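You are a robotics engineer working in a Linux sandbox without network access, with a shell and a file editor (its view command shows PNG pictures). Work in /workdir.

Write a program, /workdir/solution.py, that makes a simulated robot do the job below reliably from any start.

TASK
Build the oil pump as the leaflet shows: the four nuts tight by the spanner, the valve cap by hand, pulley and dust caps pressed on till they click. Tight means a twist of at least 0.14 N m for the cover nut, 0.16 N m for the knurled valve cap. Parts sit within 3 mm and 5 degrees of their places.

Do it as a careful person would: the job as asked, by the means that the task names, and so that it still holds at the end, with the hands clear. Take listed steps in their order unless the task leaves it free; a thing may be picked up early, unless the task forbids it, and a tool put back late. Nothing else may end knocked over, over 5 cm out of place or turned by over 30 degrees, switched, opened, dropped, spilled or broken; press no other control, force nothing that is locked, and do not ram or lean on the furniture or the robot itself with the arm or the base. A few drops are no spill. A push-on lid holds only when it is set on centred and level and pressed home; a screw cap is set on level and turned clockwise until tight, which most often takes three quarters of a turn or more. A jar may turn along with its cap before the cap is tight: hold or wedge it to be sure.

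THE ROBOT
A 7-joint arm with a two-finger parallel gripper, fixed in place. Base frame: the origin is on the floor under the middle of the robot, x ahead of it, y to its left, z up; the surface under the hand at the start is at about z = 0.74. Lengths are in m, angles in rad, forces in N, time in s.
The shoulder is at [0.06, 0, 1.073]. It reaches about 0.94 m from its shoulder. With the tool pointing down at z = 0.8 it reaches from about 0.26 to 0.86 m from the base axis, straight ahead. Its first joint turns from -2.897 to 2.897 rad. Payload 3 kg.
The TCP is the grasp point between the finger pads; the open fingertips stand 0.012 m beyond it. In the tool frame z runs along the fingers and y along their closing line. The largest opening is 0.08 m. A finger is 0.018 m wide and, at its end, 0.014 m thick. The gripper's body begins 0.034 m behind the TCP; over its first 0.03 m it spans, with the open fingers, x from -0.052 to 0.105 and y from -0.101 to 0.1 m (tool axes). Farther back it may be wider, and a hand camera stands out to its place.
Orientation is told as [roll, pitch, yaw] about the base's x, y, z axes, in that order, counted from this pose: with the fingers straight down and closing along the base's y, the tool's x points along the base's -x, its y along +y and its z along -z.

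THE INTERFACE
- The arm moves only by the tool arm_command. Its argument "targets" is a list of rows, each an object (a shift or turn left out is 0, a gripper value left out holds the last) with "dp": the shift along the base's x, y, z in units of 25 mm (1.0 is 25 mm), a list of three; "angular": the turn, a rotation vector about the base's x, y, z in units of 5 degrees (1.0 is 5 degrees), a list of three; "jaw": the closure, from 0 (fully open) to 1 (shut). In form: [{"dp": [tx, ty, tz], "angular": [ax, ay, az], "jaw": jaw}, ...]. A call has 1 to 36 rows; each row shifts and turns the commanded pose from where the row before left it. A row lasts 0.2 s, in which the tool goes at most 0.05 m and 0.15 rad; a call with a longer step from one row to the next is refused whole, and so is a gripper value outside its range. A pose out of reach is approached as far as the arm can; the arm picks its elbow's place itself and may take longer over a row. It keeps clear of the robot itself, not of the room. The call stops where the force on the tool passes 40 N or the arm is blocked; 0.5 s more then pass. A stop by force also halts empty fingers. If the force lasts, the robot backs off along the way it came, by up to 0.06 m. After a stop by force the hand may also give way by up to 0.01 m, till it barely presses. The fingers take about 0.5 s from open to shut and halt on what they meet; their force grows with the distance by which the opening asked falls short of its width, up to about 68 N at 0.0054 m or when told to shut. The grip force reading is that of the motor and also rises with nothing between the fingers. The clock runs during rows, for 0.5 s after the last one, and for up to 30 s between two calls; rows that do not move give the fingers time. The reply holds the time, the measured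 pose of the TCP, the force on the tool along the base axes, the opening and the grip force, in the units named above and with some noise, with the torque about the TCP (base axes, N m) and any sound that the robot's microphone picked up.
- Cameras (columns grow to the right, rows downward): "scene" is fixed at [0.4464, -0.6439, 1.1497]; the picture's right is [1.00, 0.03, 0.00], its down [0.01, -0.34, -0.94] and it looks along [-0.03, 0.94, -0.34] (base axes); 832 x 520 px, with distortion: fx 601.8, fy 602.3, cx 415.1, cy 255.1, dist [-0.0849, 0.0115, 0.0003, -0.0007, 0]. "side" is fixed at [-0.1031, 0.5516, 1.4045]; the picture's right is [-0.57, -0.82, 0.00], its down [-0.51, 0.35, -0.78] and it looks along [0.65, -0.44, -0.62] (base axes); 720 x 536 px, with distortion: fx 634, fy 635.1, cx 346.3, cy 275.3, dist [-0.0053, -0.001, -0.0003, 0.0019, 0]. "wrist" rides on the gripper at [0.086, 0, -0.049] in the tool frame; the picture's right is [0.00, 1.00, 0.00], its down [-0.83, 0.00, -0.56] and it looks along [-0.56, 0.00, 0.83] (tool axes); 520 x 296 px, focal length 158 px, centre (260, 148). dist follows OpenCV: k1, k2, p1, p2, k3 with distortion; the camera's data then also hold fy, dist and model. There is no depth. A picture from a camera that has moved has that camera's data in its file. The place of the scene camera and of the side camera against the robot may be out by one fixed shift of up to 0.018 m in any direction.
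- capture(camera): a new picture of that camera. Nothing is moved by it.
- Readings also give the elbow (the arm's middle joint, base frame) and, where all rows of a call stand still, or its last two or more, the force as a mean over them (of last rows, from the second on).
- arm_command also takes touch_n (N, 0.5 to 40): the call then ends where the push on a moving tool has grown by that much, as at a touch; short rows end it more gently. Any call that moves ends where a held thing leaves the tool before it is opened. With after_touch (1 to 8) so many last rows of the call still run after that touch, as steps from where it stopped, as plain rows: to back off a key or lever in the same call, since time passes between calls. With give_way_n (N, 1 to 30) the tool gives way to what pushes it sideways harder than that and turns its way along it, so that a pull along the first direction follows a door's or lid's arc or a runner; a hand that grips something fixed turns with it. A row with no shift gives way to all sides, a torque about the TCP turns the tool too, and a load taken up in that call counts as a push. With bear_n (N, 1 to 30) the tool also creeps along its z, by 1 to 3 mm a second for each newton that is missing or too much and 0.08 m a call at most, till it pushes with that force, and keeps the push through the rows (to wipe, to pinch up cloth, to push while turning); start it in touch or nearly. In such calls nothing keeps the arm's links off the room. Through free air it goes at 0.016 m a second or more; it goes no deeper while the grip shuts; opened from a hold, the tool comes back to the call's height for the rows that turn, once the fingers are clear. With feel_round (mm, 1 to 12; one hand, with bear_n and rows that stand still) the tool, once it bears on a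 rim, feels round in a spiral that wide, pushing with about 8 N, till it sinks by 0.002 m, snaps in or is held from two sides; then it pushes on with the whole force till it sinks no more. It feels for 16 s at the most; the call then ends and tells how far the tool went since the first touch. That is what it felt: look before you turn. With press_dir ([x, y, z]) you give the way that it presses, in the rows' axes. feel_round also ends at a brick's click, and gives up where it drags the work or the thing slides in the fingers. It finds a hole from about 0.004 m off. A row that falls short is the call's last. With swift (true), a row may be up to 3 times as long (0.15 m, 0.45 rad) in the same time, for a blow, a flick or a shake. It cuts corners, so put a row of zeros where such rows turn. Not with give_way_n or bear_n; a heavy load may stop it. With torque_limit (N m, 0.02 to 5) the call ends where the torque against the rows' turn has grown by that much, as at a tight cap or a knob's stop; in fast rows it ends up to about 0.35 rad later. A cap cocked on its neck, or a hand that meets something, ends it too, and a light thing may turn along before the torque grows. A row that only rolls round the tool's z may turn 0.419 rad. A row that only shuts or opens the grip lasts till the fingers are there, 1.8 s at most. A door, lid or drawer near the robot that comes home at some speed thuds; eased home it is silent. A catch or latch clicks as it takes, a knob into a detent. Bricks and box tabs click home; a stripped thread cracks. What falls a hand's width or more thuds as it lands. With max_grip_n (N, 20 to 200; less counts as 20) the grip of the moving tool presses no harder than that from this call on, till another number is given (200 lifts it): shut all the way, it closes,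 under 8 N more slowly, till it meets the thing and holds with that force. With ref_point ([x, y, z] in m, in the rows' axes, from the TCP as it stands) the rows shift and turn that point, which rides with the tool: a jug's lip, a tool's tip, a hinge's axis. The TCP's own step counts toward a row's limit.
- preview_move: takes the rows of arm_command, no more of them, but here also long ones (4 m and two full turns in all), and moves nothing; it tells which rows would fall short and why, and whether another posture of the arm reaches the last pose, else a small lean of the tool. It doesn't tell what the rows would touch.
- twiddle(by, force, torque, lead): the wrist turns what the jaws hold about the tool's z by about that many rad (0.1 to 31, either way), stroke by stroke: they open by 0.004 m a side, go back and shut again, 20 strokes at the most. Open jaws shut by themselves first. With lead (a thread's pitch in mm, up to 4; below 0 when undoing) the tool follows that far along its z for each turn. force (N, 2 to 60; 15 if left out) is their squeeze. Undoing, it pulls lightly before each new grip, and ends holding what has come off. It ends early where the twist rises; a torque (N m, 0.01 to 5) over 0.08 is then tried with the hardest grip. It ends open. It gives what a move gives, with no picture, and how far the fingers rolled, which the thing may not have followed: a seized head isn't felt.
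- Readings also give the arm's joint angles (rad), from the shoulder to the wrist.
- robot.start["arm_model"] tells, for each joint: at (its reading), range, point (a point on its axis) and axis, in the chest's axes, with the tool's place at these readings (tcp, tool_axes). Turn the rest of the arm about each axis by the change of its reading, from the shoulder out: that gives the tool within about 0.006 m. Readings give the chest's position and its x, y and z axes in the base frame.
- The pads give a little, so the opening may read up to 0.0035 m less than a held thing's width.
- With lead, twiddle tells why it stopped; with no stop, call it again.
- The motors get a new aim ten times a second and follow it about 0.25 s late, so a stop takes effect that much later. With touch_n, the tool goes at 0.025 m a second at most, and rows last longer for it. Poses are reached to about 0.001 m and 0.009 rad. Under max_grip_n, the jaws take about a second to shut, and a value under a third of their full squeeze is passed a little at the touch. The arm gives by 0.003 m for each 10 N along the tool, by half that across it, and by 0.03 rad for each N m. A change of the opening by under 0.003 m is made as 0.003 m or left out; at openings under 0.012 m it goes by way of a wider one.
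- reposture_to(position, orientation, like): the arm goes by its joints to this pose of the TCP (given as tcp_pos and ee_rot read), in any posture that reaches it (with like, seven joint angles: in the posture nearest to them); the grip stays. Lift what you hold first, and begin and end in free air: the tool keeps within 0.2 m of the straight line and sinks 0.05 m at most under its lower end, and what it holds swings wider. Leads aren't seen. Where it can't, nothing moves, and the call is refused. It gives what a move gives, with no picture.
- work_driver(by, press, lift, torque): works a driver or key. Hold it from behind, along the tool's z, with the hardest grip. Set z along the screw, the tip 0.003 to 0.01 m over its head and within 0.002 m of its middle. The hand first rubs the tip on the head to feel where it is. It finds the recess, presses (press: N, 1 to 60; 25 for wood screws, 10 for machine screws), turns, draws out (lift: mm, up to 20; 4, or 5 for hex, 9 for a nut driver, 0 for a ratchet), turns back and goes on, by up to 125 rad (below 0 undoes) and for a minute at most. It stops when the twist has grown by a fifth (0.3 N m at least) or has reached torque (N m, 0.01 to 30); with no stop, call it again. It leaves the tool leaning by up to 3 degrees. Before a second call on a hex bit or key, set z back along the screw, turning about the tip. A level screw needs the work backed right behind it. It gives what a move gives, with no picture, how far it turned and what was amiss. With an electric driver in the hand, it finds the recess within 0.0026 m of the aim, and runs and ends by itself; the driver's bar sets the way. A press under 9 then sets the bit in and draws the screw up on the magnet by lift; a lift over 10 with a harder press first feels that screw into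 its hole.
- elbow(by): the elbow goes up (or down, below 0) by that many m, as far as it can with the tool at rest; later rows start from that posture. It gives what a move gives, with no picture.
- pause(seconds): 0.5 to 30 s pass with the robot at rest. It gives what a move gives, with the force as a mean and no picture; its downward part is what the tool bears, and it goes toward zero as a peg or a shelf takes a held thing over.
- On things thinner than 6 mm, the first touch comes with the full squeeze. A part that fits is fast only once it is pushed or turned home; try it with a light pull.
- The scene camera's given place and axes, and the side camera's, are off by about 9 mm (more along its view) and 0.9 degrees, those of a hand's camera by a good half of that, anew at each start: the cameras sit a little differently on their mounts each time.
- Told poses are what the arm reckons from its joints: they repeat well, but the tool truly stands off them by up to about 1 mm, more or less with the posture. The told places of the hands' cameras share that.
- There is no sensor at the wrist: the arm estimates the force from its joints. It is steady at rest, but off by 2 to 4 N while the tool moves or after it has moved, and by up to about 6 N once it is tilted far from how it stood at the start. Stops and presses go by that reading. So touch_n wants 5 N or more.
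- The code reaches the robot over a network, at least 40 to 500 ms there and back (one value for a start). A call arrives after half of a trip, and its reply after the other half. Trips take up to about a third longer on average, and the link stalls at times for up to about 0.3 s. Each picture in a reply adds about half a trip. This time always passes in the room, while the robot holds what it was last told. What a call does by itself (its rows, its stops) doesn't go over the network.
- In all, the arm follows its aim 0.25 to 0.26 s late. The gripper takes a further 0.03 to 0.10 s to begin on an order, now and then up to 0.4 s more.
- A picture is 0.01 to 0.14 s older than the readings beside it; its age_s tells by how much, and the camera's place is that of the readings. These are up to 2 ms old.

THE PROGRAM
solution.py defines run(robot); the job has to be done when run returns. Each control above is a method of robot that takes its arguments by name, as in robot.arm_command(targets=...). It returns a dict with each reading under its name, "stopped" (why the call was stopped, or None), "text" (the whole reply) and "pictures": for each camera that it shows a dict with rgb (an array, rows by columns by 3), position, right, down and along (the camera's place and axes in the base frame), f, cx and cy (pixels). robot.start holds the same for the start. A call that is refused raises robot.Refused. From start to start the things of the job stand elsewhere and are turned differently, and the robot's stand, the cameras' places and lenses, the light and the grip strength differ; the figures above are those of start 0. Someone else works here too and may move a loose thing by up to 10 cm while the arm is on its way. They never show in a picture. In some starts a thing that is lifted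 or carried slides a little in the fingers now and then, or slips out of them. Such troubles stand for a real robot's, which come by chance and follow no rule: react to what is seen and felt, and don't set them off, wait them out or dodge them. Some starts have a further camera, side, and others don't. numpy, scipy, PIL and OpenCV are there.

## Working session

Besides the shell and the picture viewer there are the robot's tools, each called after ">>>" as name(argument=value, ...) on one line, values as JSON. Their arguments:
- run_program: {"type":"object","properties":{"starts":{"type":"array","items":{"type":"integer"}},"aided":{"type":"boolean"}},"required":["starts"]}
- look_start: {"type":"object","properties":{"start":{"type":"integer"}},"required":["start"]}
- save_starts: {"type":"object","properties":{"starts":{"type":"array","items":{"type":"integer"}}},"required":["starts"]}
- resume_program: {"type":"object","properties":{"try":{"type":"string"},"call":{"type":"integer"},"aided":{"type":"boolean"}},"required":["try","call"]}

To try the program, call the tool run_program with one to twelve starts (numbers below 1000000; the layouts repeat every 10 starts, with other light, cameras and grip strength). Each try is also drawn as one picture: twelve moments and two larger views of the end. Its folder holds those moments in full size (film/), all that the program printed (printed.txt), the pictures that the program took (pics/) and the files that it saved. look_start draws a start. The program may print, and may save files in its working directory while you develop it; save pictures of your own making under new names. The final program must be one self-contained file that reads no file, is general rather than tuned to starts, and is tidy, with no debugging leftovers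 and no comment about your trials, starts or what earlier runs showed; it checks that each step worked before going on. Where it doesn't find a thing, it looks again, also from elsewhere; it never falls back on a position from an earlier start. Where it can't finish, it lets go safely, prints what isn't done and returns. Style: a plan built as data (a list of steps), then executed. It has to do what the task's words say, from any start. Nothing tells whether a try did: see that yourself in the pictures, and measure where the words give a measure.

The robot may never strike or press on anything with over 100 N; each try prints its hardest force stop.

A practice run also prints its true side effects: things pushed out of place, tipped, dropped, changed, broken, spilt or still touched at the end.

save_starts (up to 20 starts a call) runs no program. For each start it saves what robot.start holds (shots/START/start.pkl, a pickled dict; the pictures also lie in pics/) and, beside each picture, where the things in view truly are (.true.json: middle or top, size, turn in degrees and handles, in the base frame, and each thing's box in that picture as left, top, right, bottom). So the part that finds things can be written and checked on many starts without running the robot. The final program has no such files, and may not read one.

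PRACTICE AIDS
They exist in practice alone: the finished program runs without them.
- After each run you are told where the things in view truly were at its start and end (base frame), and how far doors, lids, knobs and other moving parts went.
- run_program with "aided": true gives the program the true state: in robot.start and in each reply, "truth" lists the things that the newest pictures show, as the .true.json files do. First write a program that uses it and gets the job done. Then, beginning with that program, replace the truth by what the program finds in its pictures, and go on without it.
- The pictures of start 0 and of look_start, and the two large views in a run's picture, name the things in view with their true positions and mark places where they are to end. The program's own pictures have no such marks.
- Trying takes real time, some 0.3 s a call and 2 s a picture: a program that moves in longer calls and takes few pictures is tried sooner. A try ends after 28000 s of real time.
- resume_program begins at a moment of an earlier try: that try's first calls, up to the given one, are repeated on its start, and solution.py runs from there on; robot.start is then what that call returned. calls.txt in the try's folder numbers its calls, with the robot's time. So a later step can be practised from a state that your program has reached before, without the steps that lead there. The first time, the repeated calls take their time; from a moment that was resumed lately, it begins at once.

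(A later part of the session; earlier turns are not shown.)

```bash
cd /workdir; wc -l src/*.py; cat src/a_geometry.py src/b_shapes.py
```

```text
   72 src/a_geometry.py
  222 src/b_shapes.py
  301 src/c_eye.py
  131 src/d_arm.py
  159 src/e_bench.py
  129 src/f_grips.py
  256 src/g_hand.py
  344 src/h_job.py
   49 src/i_plan.py
 1663 total
"""Builds the oil pump with the wrist camera as the only eye.

Lengths are in mm and angles in rad. Poses are 4 x 4 matrices in the base frame. The hand frame
sits at the TCP with z up the fingers, y along their closing line and the camera on its -x side.
The pump frame sits on the bench under the gear bores, +x toward the valve, the ports at -y.
"""
from dataclasses import dataclass, field
from itertools import product

import cv2
import numpy as np
from scipy.ndimage import maximum_filter1d
from scipy.spatial.transform import Rotation

BENCH = 740.0
SHOULDER = np.array([60.0, 0.0, 1073.0])
rad = np.radians


class Trouble(Exception):
    """A step did not come out as it should."""


# ---------------------------------------------------------------- poses

def frame(x=0.0, y=0.0, z=0.0, yaw=0.0):
    c, s = np.cos(yaw), np.sin(yaw)
    return np.array([[c, -s, 0, x], [s, c, 0, y], [0, 0, 1, z], [0, 0, 0, 1.0]])


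def turned(x=0.0, y=0.0, z=0.0):
    pose = np.eye(4)
    pose[:3, :3] = Rotation.from_rotvec([x, y, z]).as_matrix()
    return pose


def inverse(pose):
    out = np.eye(4)
    out[:3, :3] = pose[:3, :3].T
    out[:3, 3] = -pose[:3, 3] @ pose[:3, :3]
    return out


def carry(pose, points):
    return np.asarray(points, float) @ pose[:3, :3].T + pose[:3, 3]


def wrap(angle, period=2 * np.pi):
    return (angle + period / 2) % period - period / 2


def yaw_of(pose):
    return np.arctan2(pose[1, 0] - pose[0, 1], pose[0, 0] + pose[1, 1])


def tilt_of(pose):
    return np.arccos(np.clip(pose[2, 2], -1, 1))


def turn_between(a, b):
    return Rotation.from_matrix(b[:3, :3] @ a[:3, :3].T).as_rotvec()


def apart(a, b):
    """Level distance between two poses."""
    return np.hypot(*(a[:2, 3] - b[:2, 3]))


def at_height(pose, z):
    return frame(z=z - pose[2, 3]) @ pose


# ---------------------------------------------------------------- what the things look like

def span(a, b, spacing):
    return np.linspace(a, b, int(np.ceil(abs(b - a) / spacing)) + 1)


def grid(xs, ys, zs):
    return np.stack(np.meshgrid(xs, ys, zs), -1).reshape(-1, 3)


def ring(r, z, x=0.0, y=0.0, arc=(0, 360)):
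    """Points on a level circle, each with its tangent."""
    angle = rad(arc[1] - arc[0])
    n = int(np.clip(angle * r / 2.2, 2 * angle, 5 * angle))
    a = rad(arc[0]) + (np.arange(n) + 0.5) * angle / n
    return np.c_[x + r * np.cos(a), y + r * np.sin(a), np.full(n, z), -np.sin(a), np.cos(a), 0 * a]


def line(a, b, z, spacing=5.0):
    a, b = np.array(a, float), np.array(b, float)
    length = np.linalg.norm(b - a)
    n = max(1, round(length / spacing))
    points = a + (b - a) * (np.arange(n)[:, None] + 0.5) / n
    return np.c_[points, np.full(n, z), np.tile(np.r_[(b - a) / length, 0], (n, 1))]


def rectangle(hx, hy, corner, z, x=0.0, y=0.0, spacing=5.0):
    ax, ay = hx - corner, hy - corner
    return np.vstack([line((x - ax, y + s * hy), (x + ax, y + s * hy), z, spacing) for s in (-1, 1)]
                     + [line((x + s * hx, y - ay), (x + s * hx, y + ay), z, spacing) for s in (-1, 1)])


def moved(pose, edges):
    return np.c_[carry(pose, edges[:, :3]), edges[:, 3:] @ pose[:3, :3].T]


def around(edges, count):
    return np.vstack([moved(frame(yaw=k * 2 * np.pi / count), edges) for k in range(count)])


def box(x, y, z0, z1, hx, hy, corner=0.0):
    return x, y, z0, z1, hx, hy, corner


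def rod(r, z0, z1, x=0.0, y=0.0):
    return box(x, y, z0, z1, r, r, r)


def box_gap(points, x, y, z0, z1, hx, hy, corner):
    """How far points are from a box, below zero inside. Heights are surer, so they count threefold."""
    dx, dy = abs(points[..., 0] - x) - (hx - corner), abs(points[..., 1] - y) - (hy - corner)
    level = np.hypot(np.maximum(dx, 0), np.maximum(dy, 0)) + np.minimum(np.maximum(dx, dy), 0) - corner
    return np.maximum(level, 3 * np.maximum(z0 - points[..., 2], points[..., 2] - z1))


@dataclass(eq=False)
class Shape:
    """A kind of thing, standing upright on its origin."""
    name: str
    solids: list                # upright boxes with rounded corners
    edges: list                 # edges that show in a picture
    paint: list                 # (colour, points that have it)
    period: float = 0.0         # the turn after which it looks the same; 0 if it is round
    usual: float = 0.85         # how well its edges and colours match in a plain view
    perch: float = 0.0          # its height over a board where it has a hole or rests there
    holes: list = ()
    even: bool = False          # whether it is the same upside down

    def __post_init__(self):
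        self.edges = np.vstack(self.edges)
        x, y, _, top, hx, hy, corner = np.array(self.solids, float).T
        self.height = top.max()
        self.radius = (np.hypot(abs(x) + hx - corner, abs(y) + hy - corner) + corner).max()
        self.flat = self.radius > 30
        self.rims = np.vstack([(ring(r, z, x, y) if r == hx else rectangle(hx, hy, 0, z, x, y))[:, :3]
                               for x, y, z0, z1, hx, hy, r in self.solids for z in (z0, z1)])
        self.corners = grid(*np.c_[self.rims.min(0), self.rims.max(0)])
        self.flank = np.vstack([ring(hx - 1.5, z) for _, _, z0, z1, hx, _, _ in self.solids
                                for z in span(z0 + 3, z1 - 3, 12)])

    def resting(self, turn):
        """Its pose when so turned, with its middle over the origin and its lowest point at height 0."""
        pose = turn @ frame(z=-self.height / 2)
        return frame(z=-carry(pose, self.rims)[:, 2].min()) @ pose

    def outline(self, eye):
        """The edges, with the sides and feet of the round middle parts as they show from an eye."""
        edges, distance = [self.edges], np.hypot(*eye[:2])
        for x, y, z0, z1, hx, _, r in self.solids:
            if x == y == 0 and r == hx and distance > r + 0.3 * abs(eye[2] - z1):
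                z = span(z0 + 2, z1 - 2, 3)
                for a in np.arctan2(eye[1], eye[0]) + np.arccos(r / distance) * np.array([-1, 1]):
                    edges.append(np.c_[np.outer(z * 0 + r, [np.cos(a), np.sin(a)]), z, 0 * z, 0 * z, z * 0 + 1])
                edges.append(ring(r, z0 + 0.5))
        return np.vstack(edges)


@dataclass(eq=False)
class Thing:
    shape: Shape
    pose: np.ndarray
    score: float = 0.0
    askew: bool = False         # whether it is anything but upright at a known height

    @property
    def middle(self):
        return carry(self.pose, [0, 0, self.shape.height / 2])

    @property
    def top(self):
        return carry(self.pose, self.shape.rims)[:, 2].max()

    def edges(self, eye):
        return moved(self.pose, self.shape.outline(carry(inverse(self.pose), eye)))

    def paint(self):
        flank = [self.shape.flank] if tilt_of(self.pose) > 0.6 and not self.shape.flat else []
        return [(colour, carry(self.pose, np.vstack([points] + flank)[:, :3])) for colour, points in self.shape.paint]

    def gap(self, points):
        points = carry(inverse(self.pose), points).astype(np.float32)
        nearest = np.min([box_gap(points, *solid) for solid in self.shape.solids], 0)
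        return np.max([nearest] + [-box_gap(points, *hole) for hole in self.shape.holes], 0)


def gaps(points, things, most=10.0):
    """The gap from each point to the bench or the nearest of the things, up to a limit."""
    nearest = np.minimum(3 * (points[..., 2] - BENCH), most)
    x, y, z = np.moveaxis(points, -1, 0).copy()
    if not x.size:
        return nearest
    west, east, south, north = x.min(), x.max(), y.min(), y.max()
    for thing in things:
        (a, b), reach = thing.pose[:2, 3].tolist(), thing.shape.radius + thing.shape.height + most
        if west - reach < a < east + reach and south - reach < b < north + reach:
            corners = carry(thing.pose, thing.shape.corners)
            low, high = corners.min(0) - most, corners.max(0) + most
            close = (x > low[0]) & (x < high[0]) & (y > low[1]) & (y < high[1]) & (z < high[2])
            if close.any():
                nearest[close] = np.minimum(nearest[close], thing.gap(points[close]))
    return nearest


AREA = (15, -10, 410, 220)      # middle and half size of the bench's part that is searched, in the pump frame
PLATE_TOP, BOARD_TOP = 10, 14
PUMP_LEVELS = (22, 40, 61, 74, 83)
LEAFLET_LEAN = rad(25)
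STUDS = [(42, 19), (-42, -19), (-42, 19), (42, -19)]
VALVE = (81.7, 0)
PORTS = [(22, -50.2), (-22, -50.2)]


def flange(z):
    return ([rectangle(54, 29, 9, z)] + [ring(4.7, z, x, y) for x, y in STUDS]
            + [ring(4.4, z, x) for x in (-42, 42)])


def pocket(z):
    return [ring(18.1, z, 15, arc=(-120, 120)), ring(18.1, z, -15, arc=(60, 300))]


def gear(name, top, end):
    tooth = [line((13, s * 2), (17.4, s * 0.9), 32.7, 2.2) for s in (-1, 1)]
    tooth += [ring(12, 32.7, arc=(0, 30)), ring(17.6, 32.7, arc=(-15, 15))]
    return Shape(name, [rod(6, 0, top), rod(17, 13, 32.5)], [around(np.vstack(tooth), 12), ring(end, top - 1)],
                 [('grey', ring(9.5, 33)), ('grey', ring(2, top))], rad(30), 0.42, -10)


def board(name, hx, hy):
    return Shape(name, [box(0, 0, 0, 14, hx, hy, 4)], [rectangle(hx, hy, 8, 14, spacing=12)],
                 [('wood', rectangle(hx - 7, hy - 7, 0, 14, spacing=40))], np.pi)


PUMP = Shape(
    'pump',
    [box(14, -10, 0, 10, 100, 62, 6), box(0, 0, 10, 40, 54, 29, 8), box(0, -45, 10, 22, 37.8, 17),
     box(62, 0, 10, 32, 12, 10), rod(14, 10, 44, *VALVE), rod(9.5, 44, 53, *VALVE)]
    + [rod(4, 40, 83, *p) for p in STUDS] + [rod(9.5, 22, 29, *p) for p in PORTS] + [rod(6, 29, 38, *p) for p in PORTS]
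    + [rod(7.5, 10, 16, x, y) for x in (-74, 102) for y in (-60, 40)],
    [rectangle(100, 62, 8, 10, 14, -10, 8), rectangle(54, 29.1, 9, 40), ring(6.65, 53, *VALVE), ring(9.4, 53, *VALVE),
     line((-37, -61.8), (37, -61.8), 22)] + [line((x, -61), (x, -33), 22) for x in (-37.8, 37.8)]
    + [ring(9.1, 40, x) for x in (-15, 15)] + [ring(4.05, 40, x) for x in (-42, 42)]
    + [ring(3.75, 38, *p) for p in PORTS] + [ring(2.95, 83, *p) for p in STUDS],
    [('blue', rectangle(7, 9, 0, 22, 0, -48)), ('grey', rectangle(30, 19, 0, 40, spacing=15))], 2 * np.pi, 0.75,
    holes=[rod(6.7, 20, 99, *VALVE), rod(9.2, 22, 99, -15), rod(9.2, 22, 99, 15)])
WIDE_BOARD = board('wide board', 115, 160)
NARROW_BOARD = board('narrow board', 100, 160)
LEAFLET = Shape('leaflet', [box(0, 40, 0, 300, 600, 40)], [line((-200, 0), (200, 0), 0, 12)],
                [('paper', line((-200, 6), (200, 6), 0, 40))], 2 * np.pi)
BUSH = Shape('bush', [rod(9, 0, 18)], [ring(9, 16.9), ring(6.5, 17.3)], [('bronze', ring(7.7, 18))], even=True)
DOWEL = Shape('dowel', [rod(4, 0, 42)], [ring(3.9, 41)], [('grey', ring(1.5, 42))], usual=0.73, perch=-10, even=True)
CHAMBER = Shape('chamber', [box(0, 0, 0, 20, 54, 29, 8)], flange(20) + pocket(20),
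                [('grey', rectangle(30, 24, 22, 20))], np.pi, holes=[box(0, 0, -9, 99, 32, 12, 12)])
LONG_GEAR = gear('long gear', 78, 5)
SHORT_GEAR = gear('short gear', 46, 6)
GASKET = Shape('gasket', [box(0, 0, 0, 2, 54, 29, 8)], flange(1.7) + pocket(1.7),
               [('copper', rectangle(30, 24, 22, 2))], np.pi, perch=12)
COVER = Shape('cover', [box(0, 0, 0, 12, 54, 29, 8), rod(14, 12, 21, -15), rod(11.7, 12, 17.5, 15)],
              flange(12) + [ring(14, 21, -15), ring(11.3, 21, -15), ring(11.7, 16, 15)],
              [('blue', rectangle(30, 24, 22, 12))], 2 * np.pi)
NUT = Shape('nut', [rod(7.2, 0, 11)], [around(line((6.5, -3), (6.5, 3), 10.6, 2), 6), ring(4, 11)],
            [('grey', ring(5.4, 11))], rad(60), 0.72, even=True)
PISTON = Shape('piston', [rod(6, 0, 16)], [ring(5.9, 14.7)], [('grey', ring(3, 16))], usual=0.74, even=True)
SPRING = Shape('spring', [rod(6, 0, 23)], [ring(5.8, 22), ring(3.5, 22.7)], [('green', ring(4.7, 23))],
               usual=0.72, even=True)
VALVE_CAP = Shape('valve cap', [rod(13.4, 0, 17)], [ring(12.6, 16.6)], [('brass', ring(8, 17))], usual=0.68)
SEAL = Shape('seal', [rod(11, 0, 10)], [ring(11, 9.2), ring(6.4, 9.5)], [('black', ring(8.7, 10))],
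             usual=0.7, even=True)
PULLEY = Shape('pulley', [rod(22, 0, 16)], [ring(22, 15.6), ring(5.1, 16)], [('grey', ring(14, 16))])
DUST_CAP = Shape('dust cap', [rod(9, 0, 14.5)], [ring(9, 13.8)], [('red', ring(5, 14.5))], usual=0.9)

# The spanner's origin is under the middle of its shank, its open jaw at +x.
JAW = frame(62.85, 2.45, 4, rad(15))
SPANNER = Shape(
    'spanner', [box(-14, 0, 2, 6, 66, 6.5), rod(10.3, 0, 8.7, -88), rod(14.9, 1.5, 6.5, 61.3, 2)],
    [ring(7.24, 8.7, -88), ring(10.24, 8.7, -88, arc=(45, 315)),
     ring(14.85, 6.5, 61.3, 1.98, (55, 140)), ring(14.85, 6.5, 61.3, 1.98, (-135, -25))]
    + [line((-74, s * 5.9), (44, s * 7.1), 5) for s in (-1, 1)]
    + [moved(JAW, line((-3, s * 6.8), (9, s * 6.8), 2.5, 2)) for s in (-1, 1)],
    [('grey', line((-70, 0), (50, 0), 6, 10))], 2 * np.pi, perch=10)
```

```bash
cd /workdir; cat src/c_eye.py src/d_arm.py
```

```text
# ---------------------------------------------------------------- seeing

MOUNT = frame(-86, 0, 49) @ turned(y=-np.arcsin(0.5623)) @ frame(yaw=np.pi / 2) @ turned(x=np.pi)

# Each colour as the logs of red/green, blue/green and green, and the spread of each.
COLOURS = {
    'grey': ((0.0, 0.0, 0.0), (0.2, 0.22, 9)),
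    'paper': ((0.0, 0.0, 1.0), (0.25, 0.25, 0.6)),
    'black': ((0.0, -0.05, -3.0), (0.4, 0.4, 0.7)),
    'wood': ((0.55, -0.8, 0.0), (0.2, 0.3, 9)),
    'blue': ((-1.7, 1.2, 0.0), (1.0, 0.5, 9)),
    'copper': ((1.2, -1.1, 0.0), (0.35, 0.5, 9)),
    'bronze': ((0.78, -1.15, 0.0), (0.35, 0.5, 9)),
    'brass': ((0.45, -1.7, 0.0), (0.25, 0.55, 9)),
    'red': ((2.7, -0.25, 0.0), (0.9, 0.5, 9)),
    'green': ((-1.4, -0.95, 0.0), (0.5, 0.35, 9)),
}
OPPONENT = np.array([[0.2, 0.2, 0.2], [1, -1, 0], [0, -1, 1]], np.float32)


def likeness(colour, rgb):
    """How much linear RGB values look like a colour, from 0 to 1."""
    mean, spread = np.array(COLOURS[colour], np.float32)
    logs = np.log(np.maximum(rgb, 0) + 0.01) @ np.array([[1, 0, 0], [-1, -1, 1], [0, 1, 0]], np.float32)
    return 1 / (1 + ((((logs - mean) / spread) ** 2).sum(-1) / 2) ** 2)


def edge_field(rgb):
    """Edge direction as a complex number of twice its angle, near 1 in size at any clear edge."""
    image = cv2.transform(rgb, OPPONENT)
    gx, gy = cv2.Sobel(image, -1, 1, 0, scale=1 / 8), cv2.Sobel(image, -1, 0, 1, scale=1 / 8)
    add = np.ones((1, 3), np.float32)
    xx, yy, xy = (cv2.transform(product, add) for product in (gx * gx, gy * gy, gx * gy))
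    floor = (0.03 * cv2.blur(rgb[..., 1], (5, 5)) + 0.004) ** 2
    return (yy - xx - 2j * xy) / (xx + yy + floor)


def finger_blocks(width):
    """Corners of convex blocks that make up the two fingers."""
    outlines = [[(0, -12), (14.5, -12), (14.5, 5.5), (0, 5.5)], [(8, 5.5), (15.5, 5.5), (26, 21), (17, 21)],
                [(11, 21), (26, 21), (26, 34), (11, 34)]]
    return [np.array([(x, side * (width / 2 + y), z) for x in (-9, 9) for y, z in outline])
            for side in (-1, 1) for outline in outlines]


def in_line(eye, points, things):
    """Which points have none of the things between them and the eye."""
    ray = eye - points
    ray /= np.linalg.norm(ray, axis=1, keepdims=True)
    marks = points[:, None] + ray[:, None] * np.r_[2.5:12:1.5, 12:90:3][:, None]
    return (gaps(marks, things, 0.0) > -0.4).all(1)


@dataclass(eq=False)
class Eye:
    """The wrist camera: its place on the hand and its response to a grey thing."""
    mount: np.ndarray = field(default_factory=MOUNT.copy)
    white: np.ndarray = field(default_factory=lambda: np.ones(3, np.float32))


class View:
    """One picture with the hand's pose at the time."""

    def __init__(self, eye, picture, hand, width):
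        self.eye, self.hand, self.width = eye, hand, width
        self.lens = np.array([[picture['f'], 0, picture['cx'] - 0.5], [0, picture['f'], picture['cy'] - 0.5], [0, 0, 1]])
        self.picture = picture['rgb']
        self.develop()

    def develop(self):
        self.rgb = (self.picture.astype(np.float32) / 128) ** 2.2 / self.eye.white
        self.field = edge_field(self.rgb)
        self.clear = np.zeros(self.rgb.shape[:2], np.uint8)
        self.clear[3:-3, 3:-3] = 1
        body = np.array([(x, y, 34) for x in (-20, 20) for y in (-100, 100)])
        for block in finger_blocks(self.width) + [body]:
            hull = cv2.convexHull(self.project(carry(self.hand, block)).round().astype(np.int32))
            cv2.fillConvexPoly(self.clear, hull, 0)
            cv2.polylines(self.clear, [hull], True, 0, 4)

    @property
    def camera(self):
        return self.hand @ self.eye.mount

    def project(self, points):
        p = carry(inverse(self.camera), points) @ self.lens.T
        return p[..., :2] / np.maximum(p[..., 2:], 1)

    def sees(self, points, others=()):
        """Which points are in the picture and not behind the fingers or the given things."""
        rows, columns = self.clear.shape
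        u, v = np.clip(self.project(points).round(), 0, [columns - 1, rows - 1]).astype(int).T
        return (self.clear[v, u] > 0) & in_line(self.camera[:3, 3], points, others)

    def edges(self, thing, others=()):
        """The thing's visible edge points, their pixels and the edges' directions in the picture."""
        edges = thing.edges(self.camera[:3, 3])
        edges = edges[self.sees(edges[:, :3], [thing, *others])]
        pixels = self.project(edges[:, :3])
        along = self.project(edges[:, :3] + 0.1 * edges[:, 3:]) - pixels
        return edges[:, :3], pixels, along / (np.linalg.norm(along, axis=1, keepdims=True) + 1e-9)

    def shows(self, thing, others):
        """Whether a thing is near enough and open enough to be judged."""
        x, y, z = self.camera[:3, 3] - thing.middle
        near = np.linalg.norm([x, y, z]) < 230 and np.hypot(x, y) < 1.4 * z
        return near and self.sees(carry(thing.pose, thing.shape.edges[:, :3]), others).mean() > 0.6

    def nearest_edge(self, pixels, along, reach):
        """How far across the strongest nearby edge lies from each pixel, and how much to trust it."""
        steps = np.arange(-reach - 1, reach + 1.01, 0.5)
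        across = along[:, ::-1] * [-1, 1]
        profile = sum(sample(self.rgb, (pixels + k * along)[:, None] + across[:, None] * steps[:, None])
                      for k in (-0.7, 0, 0.7)) @ OPPONENT.T / 3
        slope = np.linalg.norm(profile[:, 2:] - profile[:, :-2], axis=-1)
        left, middle, right, steps = slope[:, :-2], slope[:, 1:-1], slope[:, 2:], steps[2:-2]
        peak = np.where((middle > left) & (middle >= right), middle * np.exp(-0.5 * (steps / reach) ** 2), 0)
        best = np.arange(len(pixels)), peak.argmax(1)
        left, middle, right = left[best], middle[best], right[best]
        offset = steps[best[1]] + 0.25 * (left - right) / np.minimum(left - 2 * middle + right, -1e-9)
        contrast = middle / (profile[..., 0].mean(1) + 0.05)
        return np.where(peak[best] > 0, offset, 0), np.where(peak[best] > 0, np.clip(contrast * 6 - 0.2, 0, 1), 0)


def sample(image, pixels):
    pixels = pixels.astype(np.float32)
    return cv2.remap(image, pixels[..., 0], pixels[..., 1], cv2.INTER_CUBIC, borderMode=cv2.BORDER_REPLICATE)


def fit(views, thing, leeway, others=(), reaches=(3, 2, 1.5), axes=np.eye(4), mount_leeway=None):
    """Moves a thing, and the camera's mount if it has leeway, till its edges lie on those in the views.

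    A leeway holds the likely error of the three shifts and the three turns.
    """
    spread = np.r_[leeway, np.zeros(6) if mount_leeway is None else mount_leeway]
    eye, total = views[0].eye, np.zeros(12)
    for reach in reaches:
        rows, misses, trusts = [], [], []
        for view in views:
            points, pixels, along = view.edges(thing, others)
            if not len(points):
                continue
            miss, trust = view.nearest_edge(pixels, along, reach)
            across, p = along[:, ::-1] * [-1, 1], carry(inverse(view.camera), points)
            slope = np.c_[across, -(across * p[:, :2]).sum(1) / p[:, 2]] * view.lens[0, 0] / p[:, 2:]
            push = slope @ view.camera[:3, :3].T
            lever = np.cross(points - thing.pose[:3, 3], push)
            rows.append(np.c_[push @ axes[:3, :3], lever @ axes[:3, :3], -slope, -np.cross(p, slope)] * spread)
            misses.append(miss)
            trusts.append(trust)
        if not rows:
            break
        rows, misses, trusts = np.vstack(rows), np.concatenate(misses), np.concatenate(trusts)
        step = np.zeros(12)
        for _ in range(6):
            weight = trusts / (1 + ((misses - rows @ step) / (0.3 * reach)) ** 2) / 0.7 ** 2
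            step = np.linalg.solve(rows.T @ (rows * weight[:, None]) + np.eye(12), rows.T @ (weight * misses) - total)
        total += step
        step *= spread
        place = thing.pose[:3, 3] + axes[:3, :3] @ step[:3]
        thing.pose = turned(*axes[:3, :3] @ step[3:6]) @ thing.pose
        thing.pose[:3, 3] = place
        eye.mount = eye.mount @ frame(*step[6:9]) @ turned(*step[9:])
    thing.score = judge(views, thing, others)
    return thing


def best_fit(views, guesses, leeway, others=(), **options):
    """The best of the fits from the most promising guesses."""
    guesses = sorted(guesses, key=lambda thing: -judge(views, thing, others))[:6]
    return max((fit(views, thing, leeway, others, (4, 3, 2, 1.5), **options) for thing in guesses),
               key=lambda thing: thing.score)


def judge(views, thing, others=()):
    """How well the views bear out a thing by its edges and its colours, about 1 if it is there."""
    agreement, seen = 0.0, 0.0
    paint = np.zeros((len(thing.shape.paint), 2))
    for view in views:
        points, pixels, along = view.edges(thing, others)
        u, v = pixels.round().astype(int).T
        weight = (100 / np.linalg.norm(thing.pose[:3, 3] - view.camera[:3, 3])) ** 3
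        agreement += weight * (view.field[v, u] * (along[:, 0] - 1j * along[:, 1]) ** 2).real.sum()
        seen += weight * len(points)
        for tally, (colour, points) in zip(paint, thing.paint()):
            u, v = view.project(points[view.sees(points, [thing, *others])]).round().astype(int).T
            tally += weight * likeness(colour, view.rgb[v, u]).sum(), weight * len(u)
    if not seen:
        return 0.0
    colours = np.prod((paint[:, 0] + 1e-3) / (paint[:, 1] + 2e-3))
    return max(agreement / seen, 0) * np.sqrt(colours) / thing.shape.usual


def balance(views, pump):
    """Takes the pump's bare top for grey."""
    samples = []
    for view in views:
        points = carry(pump.pose, pump.shape.paint[1][1][:, :3])
        u, v = view.project(points[view.sees(points, [pump])]).round().astype(int).T
        samples.append(view.rgb[v, u] * view.eye.white)
    samples = np.vstack(samples)
    samples = samples[samples.max(1) <= max(3.5, np.percentile(samples.max(1), 20))]
    grey = np.median(samples / samples[:, 1:2], 0) * np.median(samples[:, 1])
    views[0].eye.white = (grey / 0.6).astype(np.float32)
    for view in views:
        view.develop()


class Map:
    """A patch of the bench seen from straight above, at any height, merged from several views."""

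    def __init__(self, views, centre, half_x, half_y, step, margin=130):
        self.views, self.step, self.layers = views, step, {}
        self.pad = int(margin / step)
        self.size = np.array([2 * int(half / step) + 1 for half in (half_x, half_y)])
        self.corner = frame(*centre[:2, 3], 0, yaw_of(centre)) @ frame(*-(self.size // 2) * step)

    def layer(self, z):
        """Edge directions and colours as they would be if everything lay at height z."""
        z = 2 * round(z / 2)
        if z not in self.layers:
            columns, rows = self.size + 2 * self.pad
            edges, rgb = np.zeros((rows, columns), np.complex64), np.zeros((rows, columns, 3), np.float32)
            total = np.full((rows, columns), 1e-3, np.float32)
            origin = self.corner @ frame(-self.pad * self.step, -self.pad * self.step, z)
            for view in self.views:
                eye = carry(inverse(origin), view.camera[:3, 3]) / self.step
                low = np.maximum(eye[:2] - 1.4 * eye[2], 0).astype(int)
                high = np.minimum(eye[:2] + 1.4 * eye[2], [columns, rows]).astype(int)
                if (high - low).min() < 8:
                    continue
                plane = inverse(view.camera) @ origin @ frame(*low * self.step)
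                warp = view.lens @ (plane[:3, [0, 1, 3]] * [self.step, self.step, 1])
                image, clear = (cv2.warpPerspective(source, warp, tuple((high - low).tolist()),
                                                    flags=cv2.INTER_LINEAR | cv2.WARP_INVERSE_MAP)
                                for source in (view.rgb, view.clear))
                patch = np.s_[low[1]:high[1], low[0]:high[0]]
                y, x = np.ogrid[patch]
                slant = ((x - eye[0]) ** 2 + (y - eye[1]) ** 2) / eye[2] ** 2
                weight = (clear * np.maximum(1 - slant / 1.96, 0) ** 2).astype(np.float32)
                edges[patch] += weight * edge_field(image)
                rgb[patch] += weight[..., None] * image
                total[patch] += weight
            self.layers[z] = {'edges': edges / total, 'rgb': rgb / total[..., None]}
        return self.layers[z]

    def shifted(self, name, x, y, z):
        layer = self.layer(z)
        if name not in layer:
            layer[name] = likeness(name, layer['rgb'])
        i, j = self.pad + round(y / self.step), self.pad + round(x / self.step)
        return layer[name][i:i + self.size[1], j:j + self.size[0]]

    def search(self, shape, poses, count):
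        """The best places for a shape, held in any of the given poses about each point of the map."""
        best, choice = np.zeros(self.size[::-1], np.float32), np.zeros(self.size[::-1], int)
        for k, pose in enumerate(poses):
            edges, paint = from_above(Thing(shape, pose))
            score = sum(self.shifted('edges', x, y, z) * complex(tx, -ty) ** 2 for x, y, z, tx, ty, _ in edges.tolist())
            score = np.maximum(score.real, 0) / len(edges)
            for colour, points in paint:
                score *= np.sqrt(sum(self.shifted(colour, *point) for point in points.tolist()) / len(points))
            choice[score > best] = k
            best = np.maximum(best, score)
        found = []
        for _ in range(count):
            _, score, _, (j, i) = cv2.minMaxLoc(best)
            found.append(Thing(shape, self.corner @ frame(j * self.step, i * self.step) @ poses[choice[i, j]], score))
            cv2.circle(best, (j, i), int(min(shape.radius, 25) / self.step) + 1, 0, -1)
        return found


def thinned(points, most):
    return points[::1 + len(points) // most]


def from_above(thing):
    """Some of the edge points and painted points of a thing that show from straight above."""
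    eye = thing.middle + [0, 0, 1000]
    edges, paint = thing.edges(eye), thing.paint()
    if tilt_of(thing.pose) > 0.6:
        edges = edges[in_line(eye, edges[:, :3], [thing])]
        paint = [(colour, points[in_line(eye, points, [thing])]) for colour, points in paint]
    return (thinned(edges, 40 if tilt_of(thing.pose) > 0.01 else 100),
            [(colour, thinned(points, 9)) for colour, points in paint])


def stances(shape, height, step, tilt=0.0):
    """Poses with a tilt at a height, turned so finely that no edge moves by much over a step."""
    def turns(period, radius):
        return np.linspace(0, period, int(np.ceil(period * min(radius, 70) / (2 * step))) or 1, endpoint=False)

    if shape.flat or not tilt:
        found = [frame(yaw=way) @ turned(y=tilt) @ frame(yaw=spin - way)
                 for way in turns(2 * np.pi, 20 * tilt) for spin in turns(shape.period, shape.radius)]
    else:
        found = [frame(yaw=way) @ turned(y=tilt)
                 for way in turns(2 * np.pi, max(shape.radius, shape.height / 2) * np.sin(tilt))]
    return [frame(z=height) @ shape.resting(turn) for turn in found]


# ---------------------------------------------------------------- moving

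def bearing(pose):
    return np.arctan2(pose[1, 3] - SHOULDER[1], pose[0, 3] - SHOULDER[0])


def wrist(pose):
    """How far the last joint stands from the middle of its range."""
    return wrap(yaw_of(pose) - bearing(pose) - np.pi / 4)


def stretch(pose):
    """Distance from the shoulder to the wrist, which is 719 with the arm straight."""
    x, y, z = carry(inverse(pose), SHOULDER)
    return np.hypot(np.hypot(x, y) - 88, z - 207)


def within_reach(pose):
    """The pose, drawn toward the robot or pushed from it as far as is needed."""
    out = np.array([np.cos(bearing(pose)), np.sin(bearing(pose)), 0])
    while stretch(pose) > 690:
        pose = frame(*-5 * out) @ pose
    while np.hypot(*pose[:2, 3]) < 310:
        pose = frame(*5 * out) @ pose
    return pose


def between(a, b, step, turn):
    """Evenly spaced poses from a to b that turn the way the wrist can."""
    spin = wrist(b) - wrist(a) + wrap(bearing(b) - bearing(a))
    lean_a, lean_b = (turn_between(np.eye(4), frame(yaw=-yaw_of(pose)) @ pose) for pose in (a, b))
    shift = b[:3, 3] - a[:3, 3]
    count = int(np.ceil(max(1, np.linalg.norm(shift) / step, np.hypot(spin, np.linalg.norm(lean_b - lean_a)) / turn)))
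    return [frame(*a[:3, 3] + k * shift, yaw_of(a) + k * spin) @ turned(*lean_a + k * (lean_b - lean_a))
            for k in np.arange(1, count + 1) / count]


def strain(pose):
    """How awkward a pose is for the arm: 0 if it is easy, infinite if it is out of reach."""
    turn, reach, tilt = abs(wrist(pose)), stretch(pose), tilt_of(pose)
    if turn > rad(155) or reach > 712 or tilt > rad(56) or np.hypot(*pose[:2, 3]) < 270:
        return np.inf
    return 2 * (turn / rad(155)) ** 6 + max(reach - 690, 0) / 8 + (tilt / rad(24)) ** 2


class Arm:
    """Sends poses as rows and keeps track of the pose that the robot aims at."""

    def __init__(self, robot):
        self.robot, self.sounds = robot, []
        self.least_width = -np.inf      # under this opening the fingers have lost their load
        self.note(robot.start)
        self.aim = self.pose.copy()

    def note(self, reply):
        self.reply = reply
        self.pose = frame(*np.multiply(reply['tcp_pos'], 1000))
        self.pose[:3, :3] = Rotation.from_euler('xyz', reply['ee_rot']).as_matrix()
        self.width = reply['gripper_width'] * 1000
        self.force = np.array(reply.get('mean force', reply['contact_force']))
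        self.torque = np.array(reply['torque'])
        self.stopped = reply.get('stopped') or next((key for key in reply if key.startswith('out of reach')), '')
        if reply.get('heard'):
            self.sounds.append(str(reply['heard']))

    @property
    def height(self):
        return self.pose[2, 3]

    def go(self, *goals, width=None, step=45.0, turn=0.14, rest=0, loaded=False, **options):
        """Sets the fingers, goes through the goals and tells whether it got there without a stop."""
        path = [self.aim] * (1 if width is None else 2)
        for goal in goals:
            path += between(path[-1], goal, step, turn)
        path += [path[-1]] * rest
        rows = [{'dp': ((b[:3, 3] - a[:3, 3]) / 25).tolist(), 'angular': (turn_between(a, b) / rad(5)).tolist()}
                for a, b in zip(path, path[1:])]
        if width is not None:
            rows[0]['jaw'] = float(1 - min(width, 80) / 80)
        for first in range(0, len(rows), 36):
            self.note(self.robot.arm_command(targets=rows[first:first + 36], **options))
            if self.stopped:
                break
        self.aim = path[-1].copy()
        if self.stopped or 'bear_n' in options:
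            self.aim = self.pose.copy()
        elif not loaded:
            self.trust_reading()
        if 'left the tool' in self.stopped and self.least_width > 0:
            self.least_width = np.inf
        if self.width < self.least_width:
            raise Trouble('the part has slipped out of the fingers')
        return not self.stopped

    def trust_reading(self):
        """The robot's own aim creeps under load, so ours is drawn toward the pose that it reads."""
        shift, turn = self.pose[:3, 3] - self.aim[:3, 3], turn_between(self.aim, self.pose)
        place = self.aim[:3, 3] + shift * max(0.3, 1 - 0.7 / (np.linalg.norm(shift) + 1e-9))
        self.aim = turned(*turn * max(0.3, 1 - 0.007 / (np.linalg.norm(turn) + 1e-9))) @ self.aim
        self.aim[:3, 3] = place

    def settle(self, goal, tolerance=0.3):
        """Gets rid of the last error in free air; each small hop frees the joints from their friction."""
        self.go(goal, step=15, rest=1)
        for _ in range(3):
            if apart(self.pose, goal) < tolerance and np.linalg.norm(turn_between(self.pose, goal)) < 0.007:
                return
            self.trust_reading()
            self.go(frame(z=6) @ goal, goal, rest=1)

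    def rise(self, by, **options):
        return self.go(frame(z=by) @ self.aim, step=20, **options)

    def bear(self, force, rest=8, **options):
        self.go(rest=rest, bear_n=force, press_dir=[0, 0, -1], **options)
        self.aim[2, 3] -= 0.3 * max(self.force[2], 0)

    def straighten(self):
        """Brings an elbow that has strayed back over the arm, so that the wrist has its whole range."""
        if abs(self.reply['joint angles'][2]) < 0.5:
            return
        self.go(at_height(self.aim, max(self.aim[2, 3], BENCH + 220)))
        try:
            self.note(self.robot.reposture_to(
                position=(self.aim[:3, 3] / 1000).tolist(),
                orientation=Rotation.from_matrix(self.aim[:3, :3]).as_euler('xyz').tolist(),
                like=[bearing(self.aim), 0.0, 0.0, 2.2, 0.0, 0.7, -wrist(self.aim) - np.pi / 4]))
        except self.robot.Refused:
            pass
```

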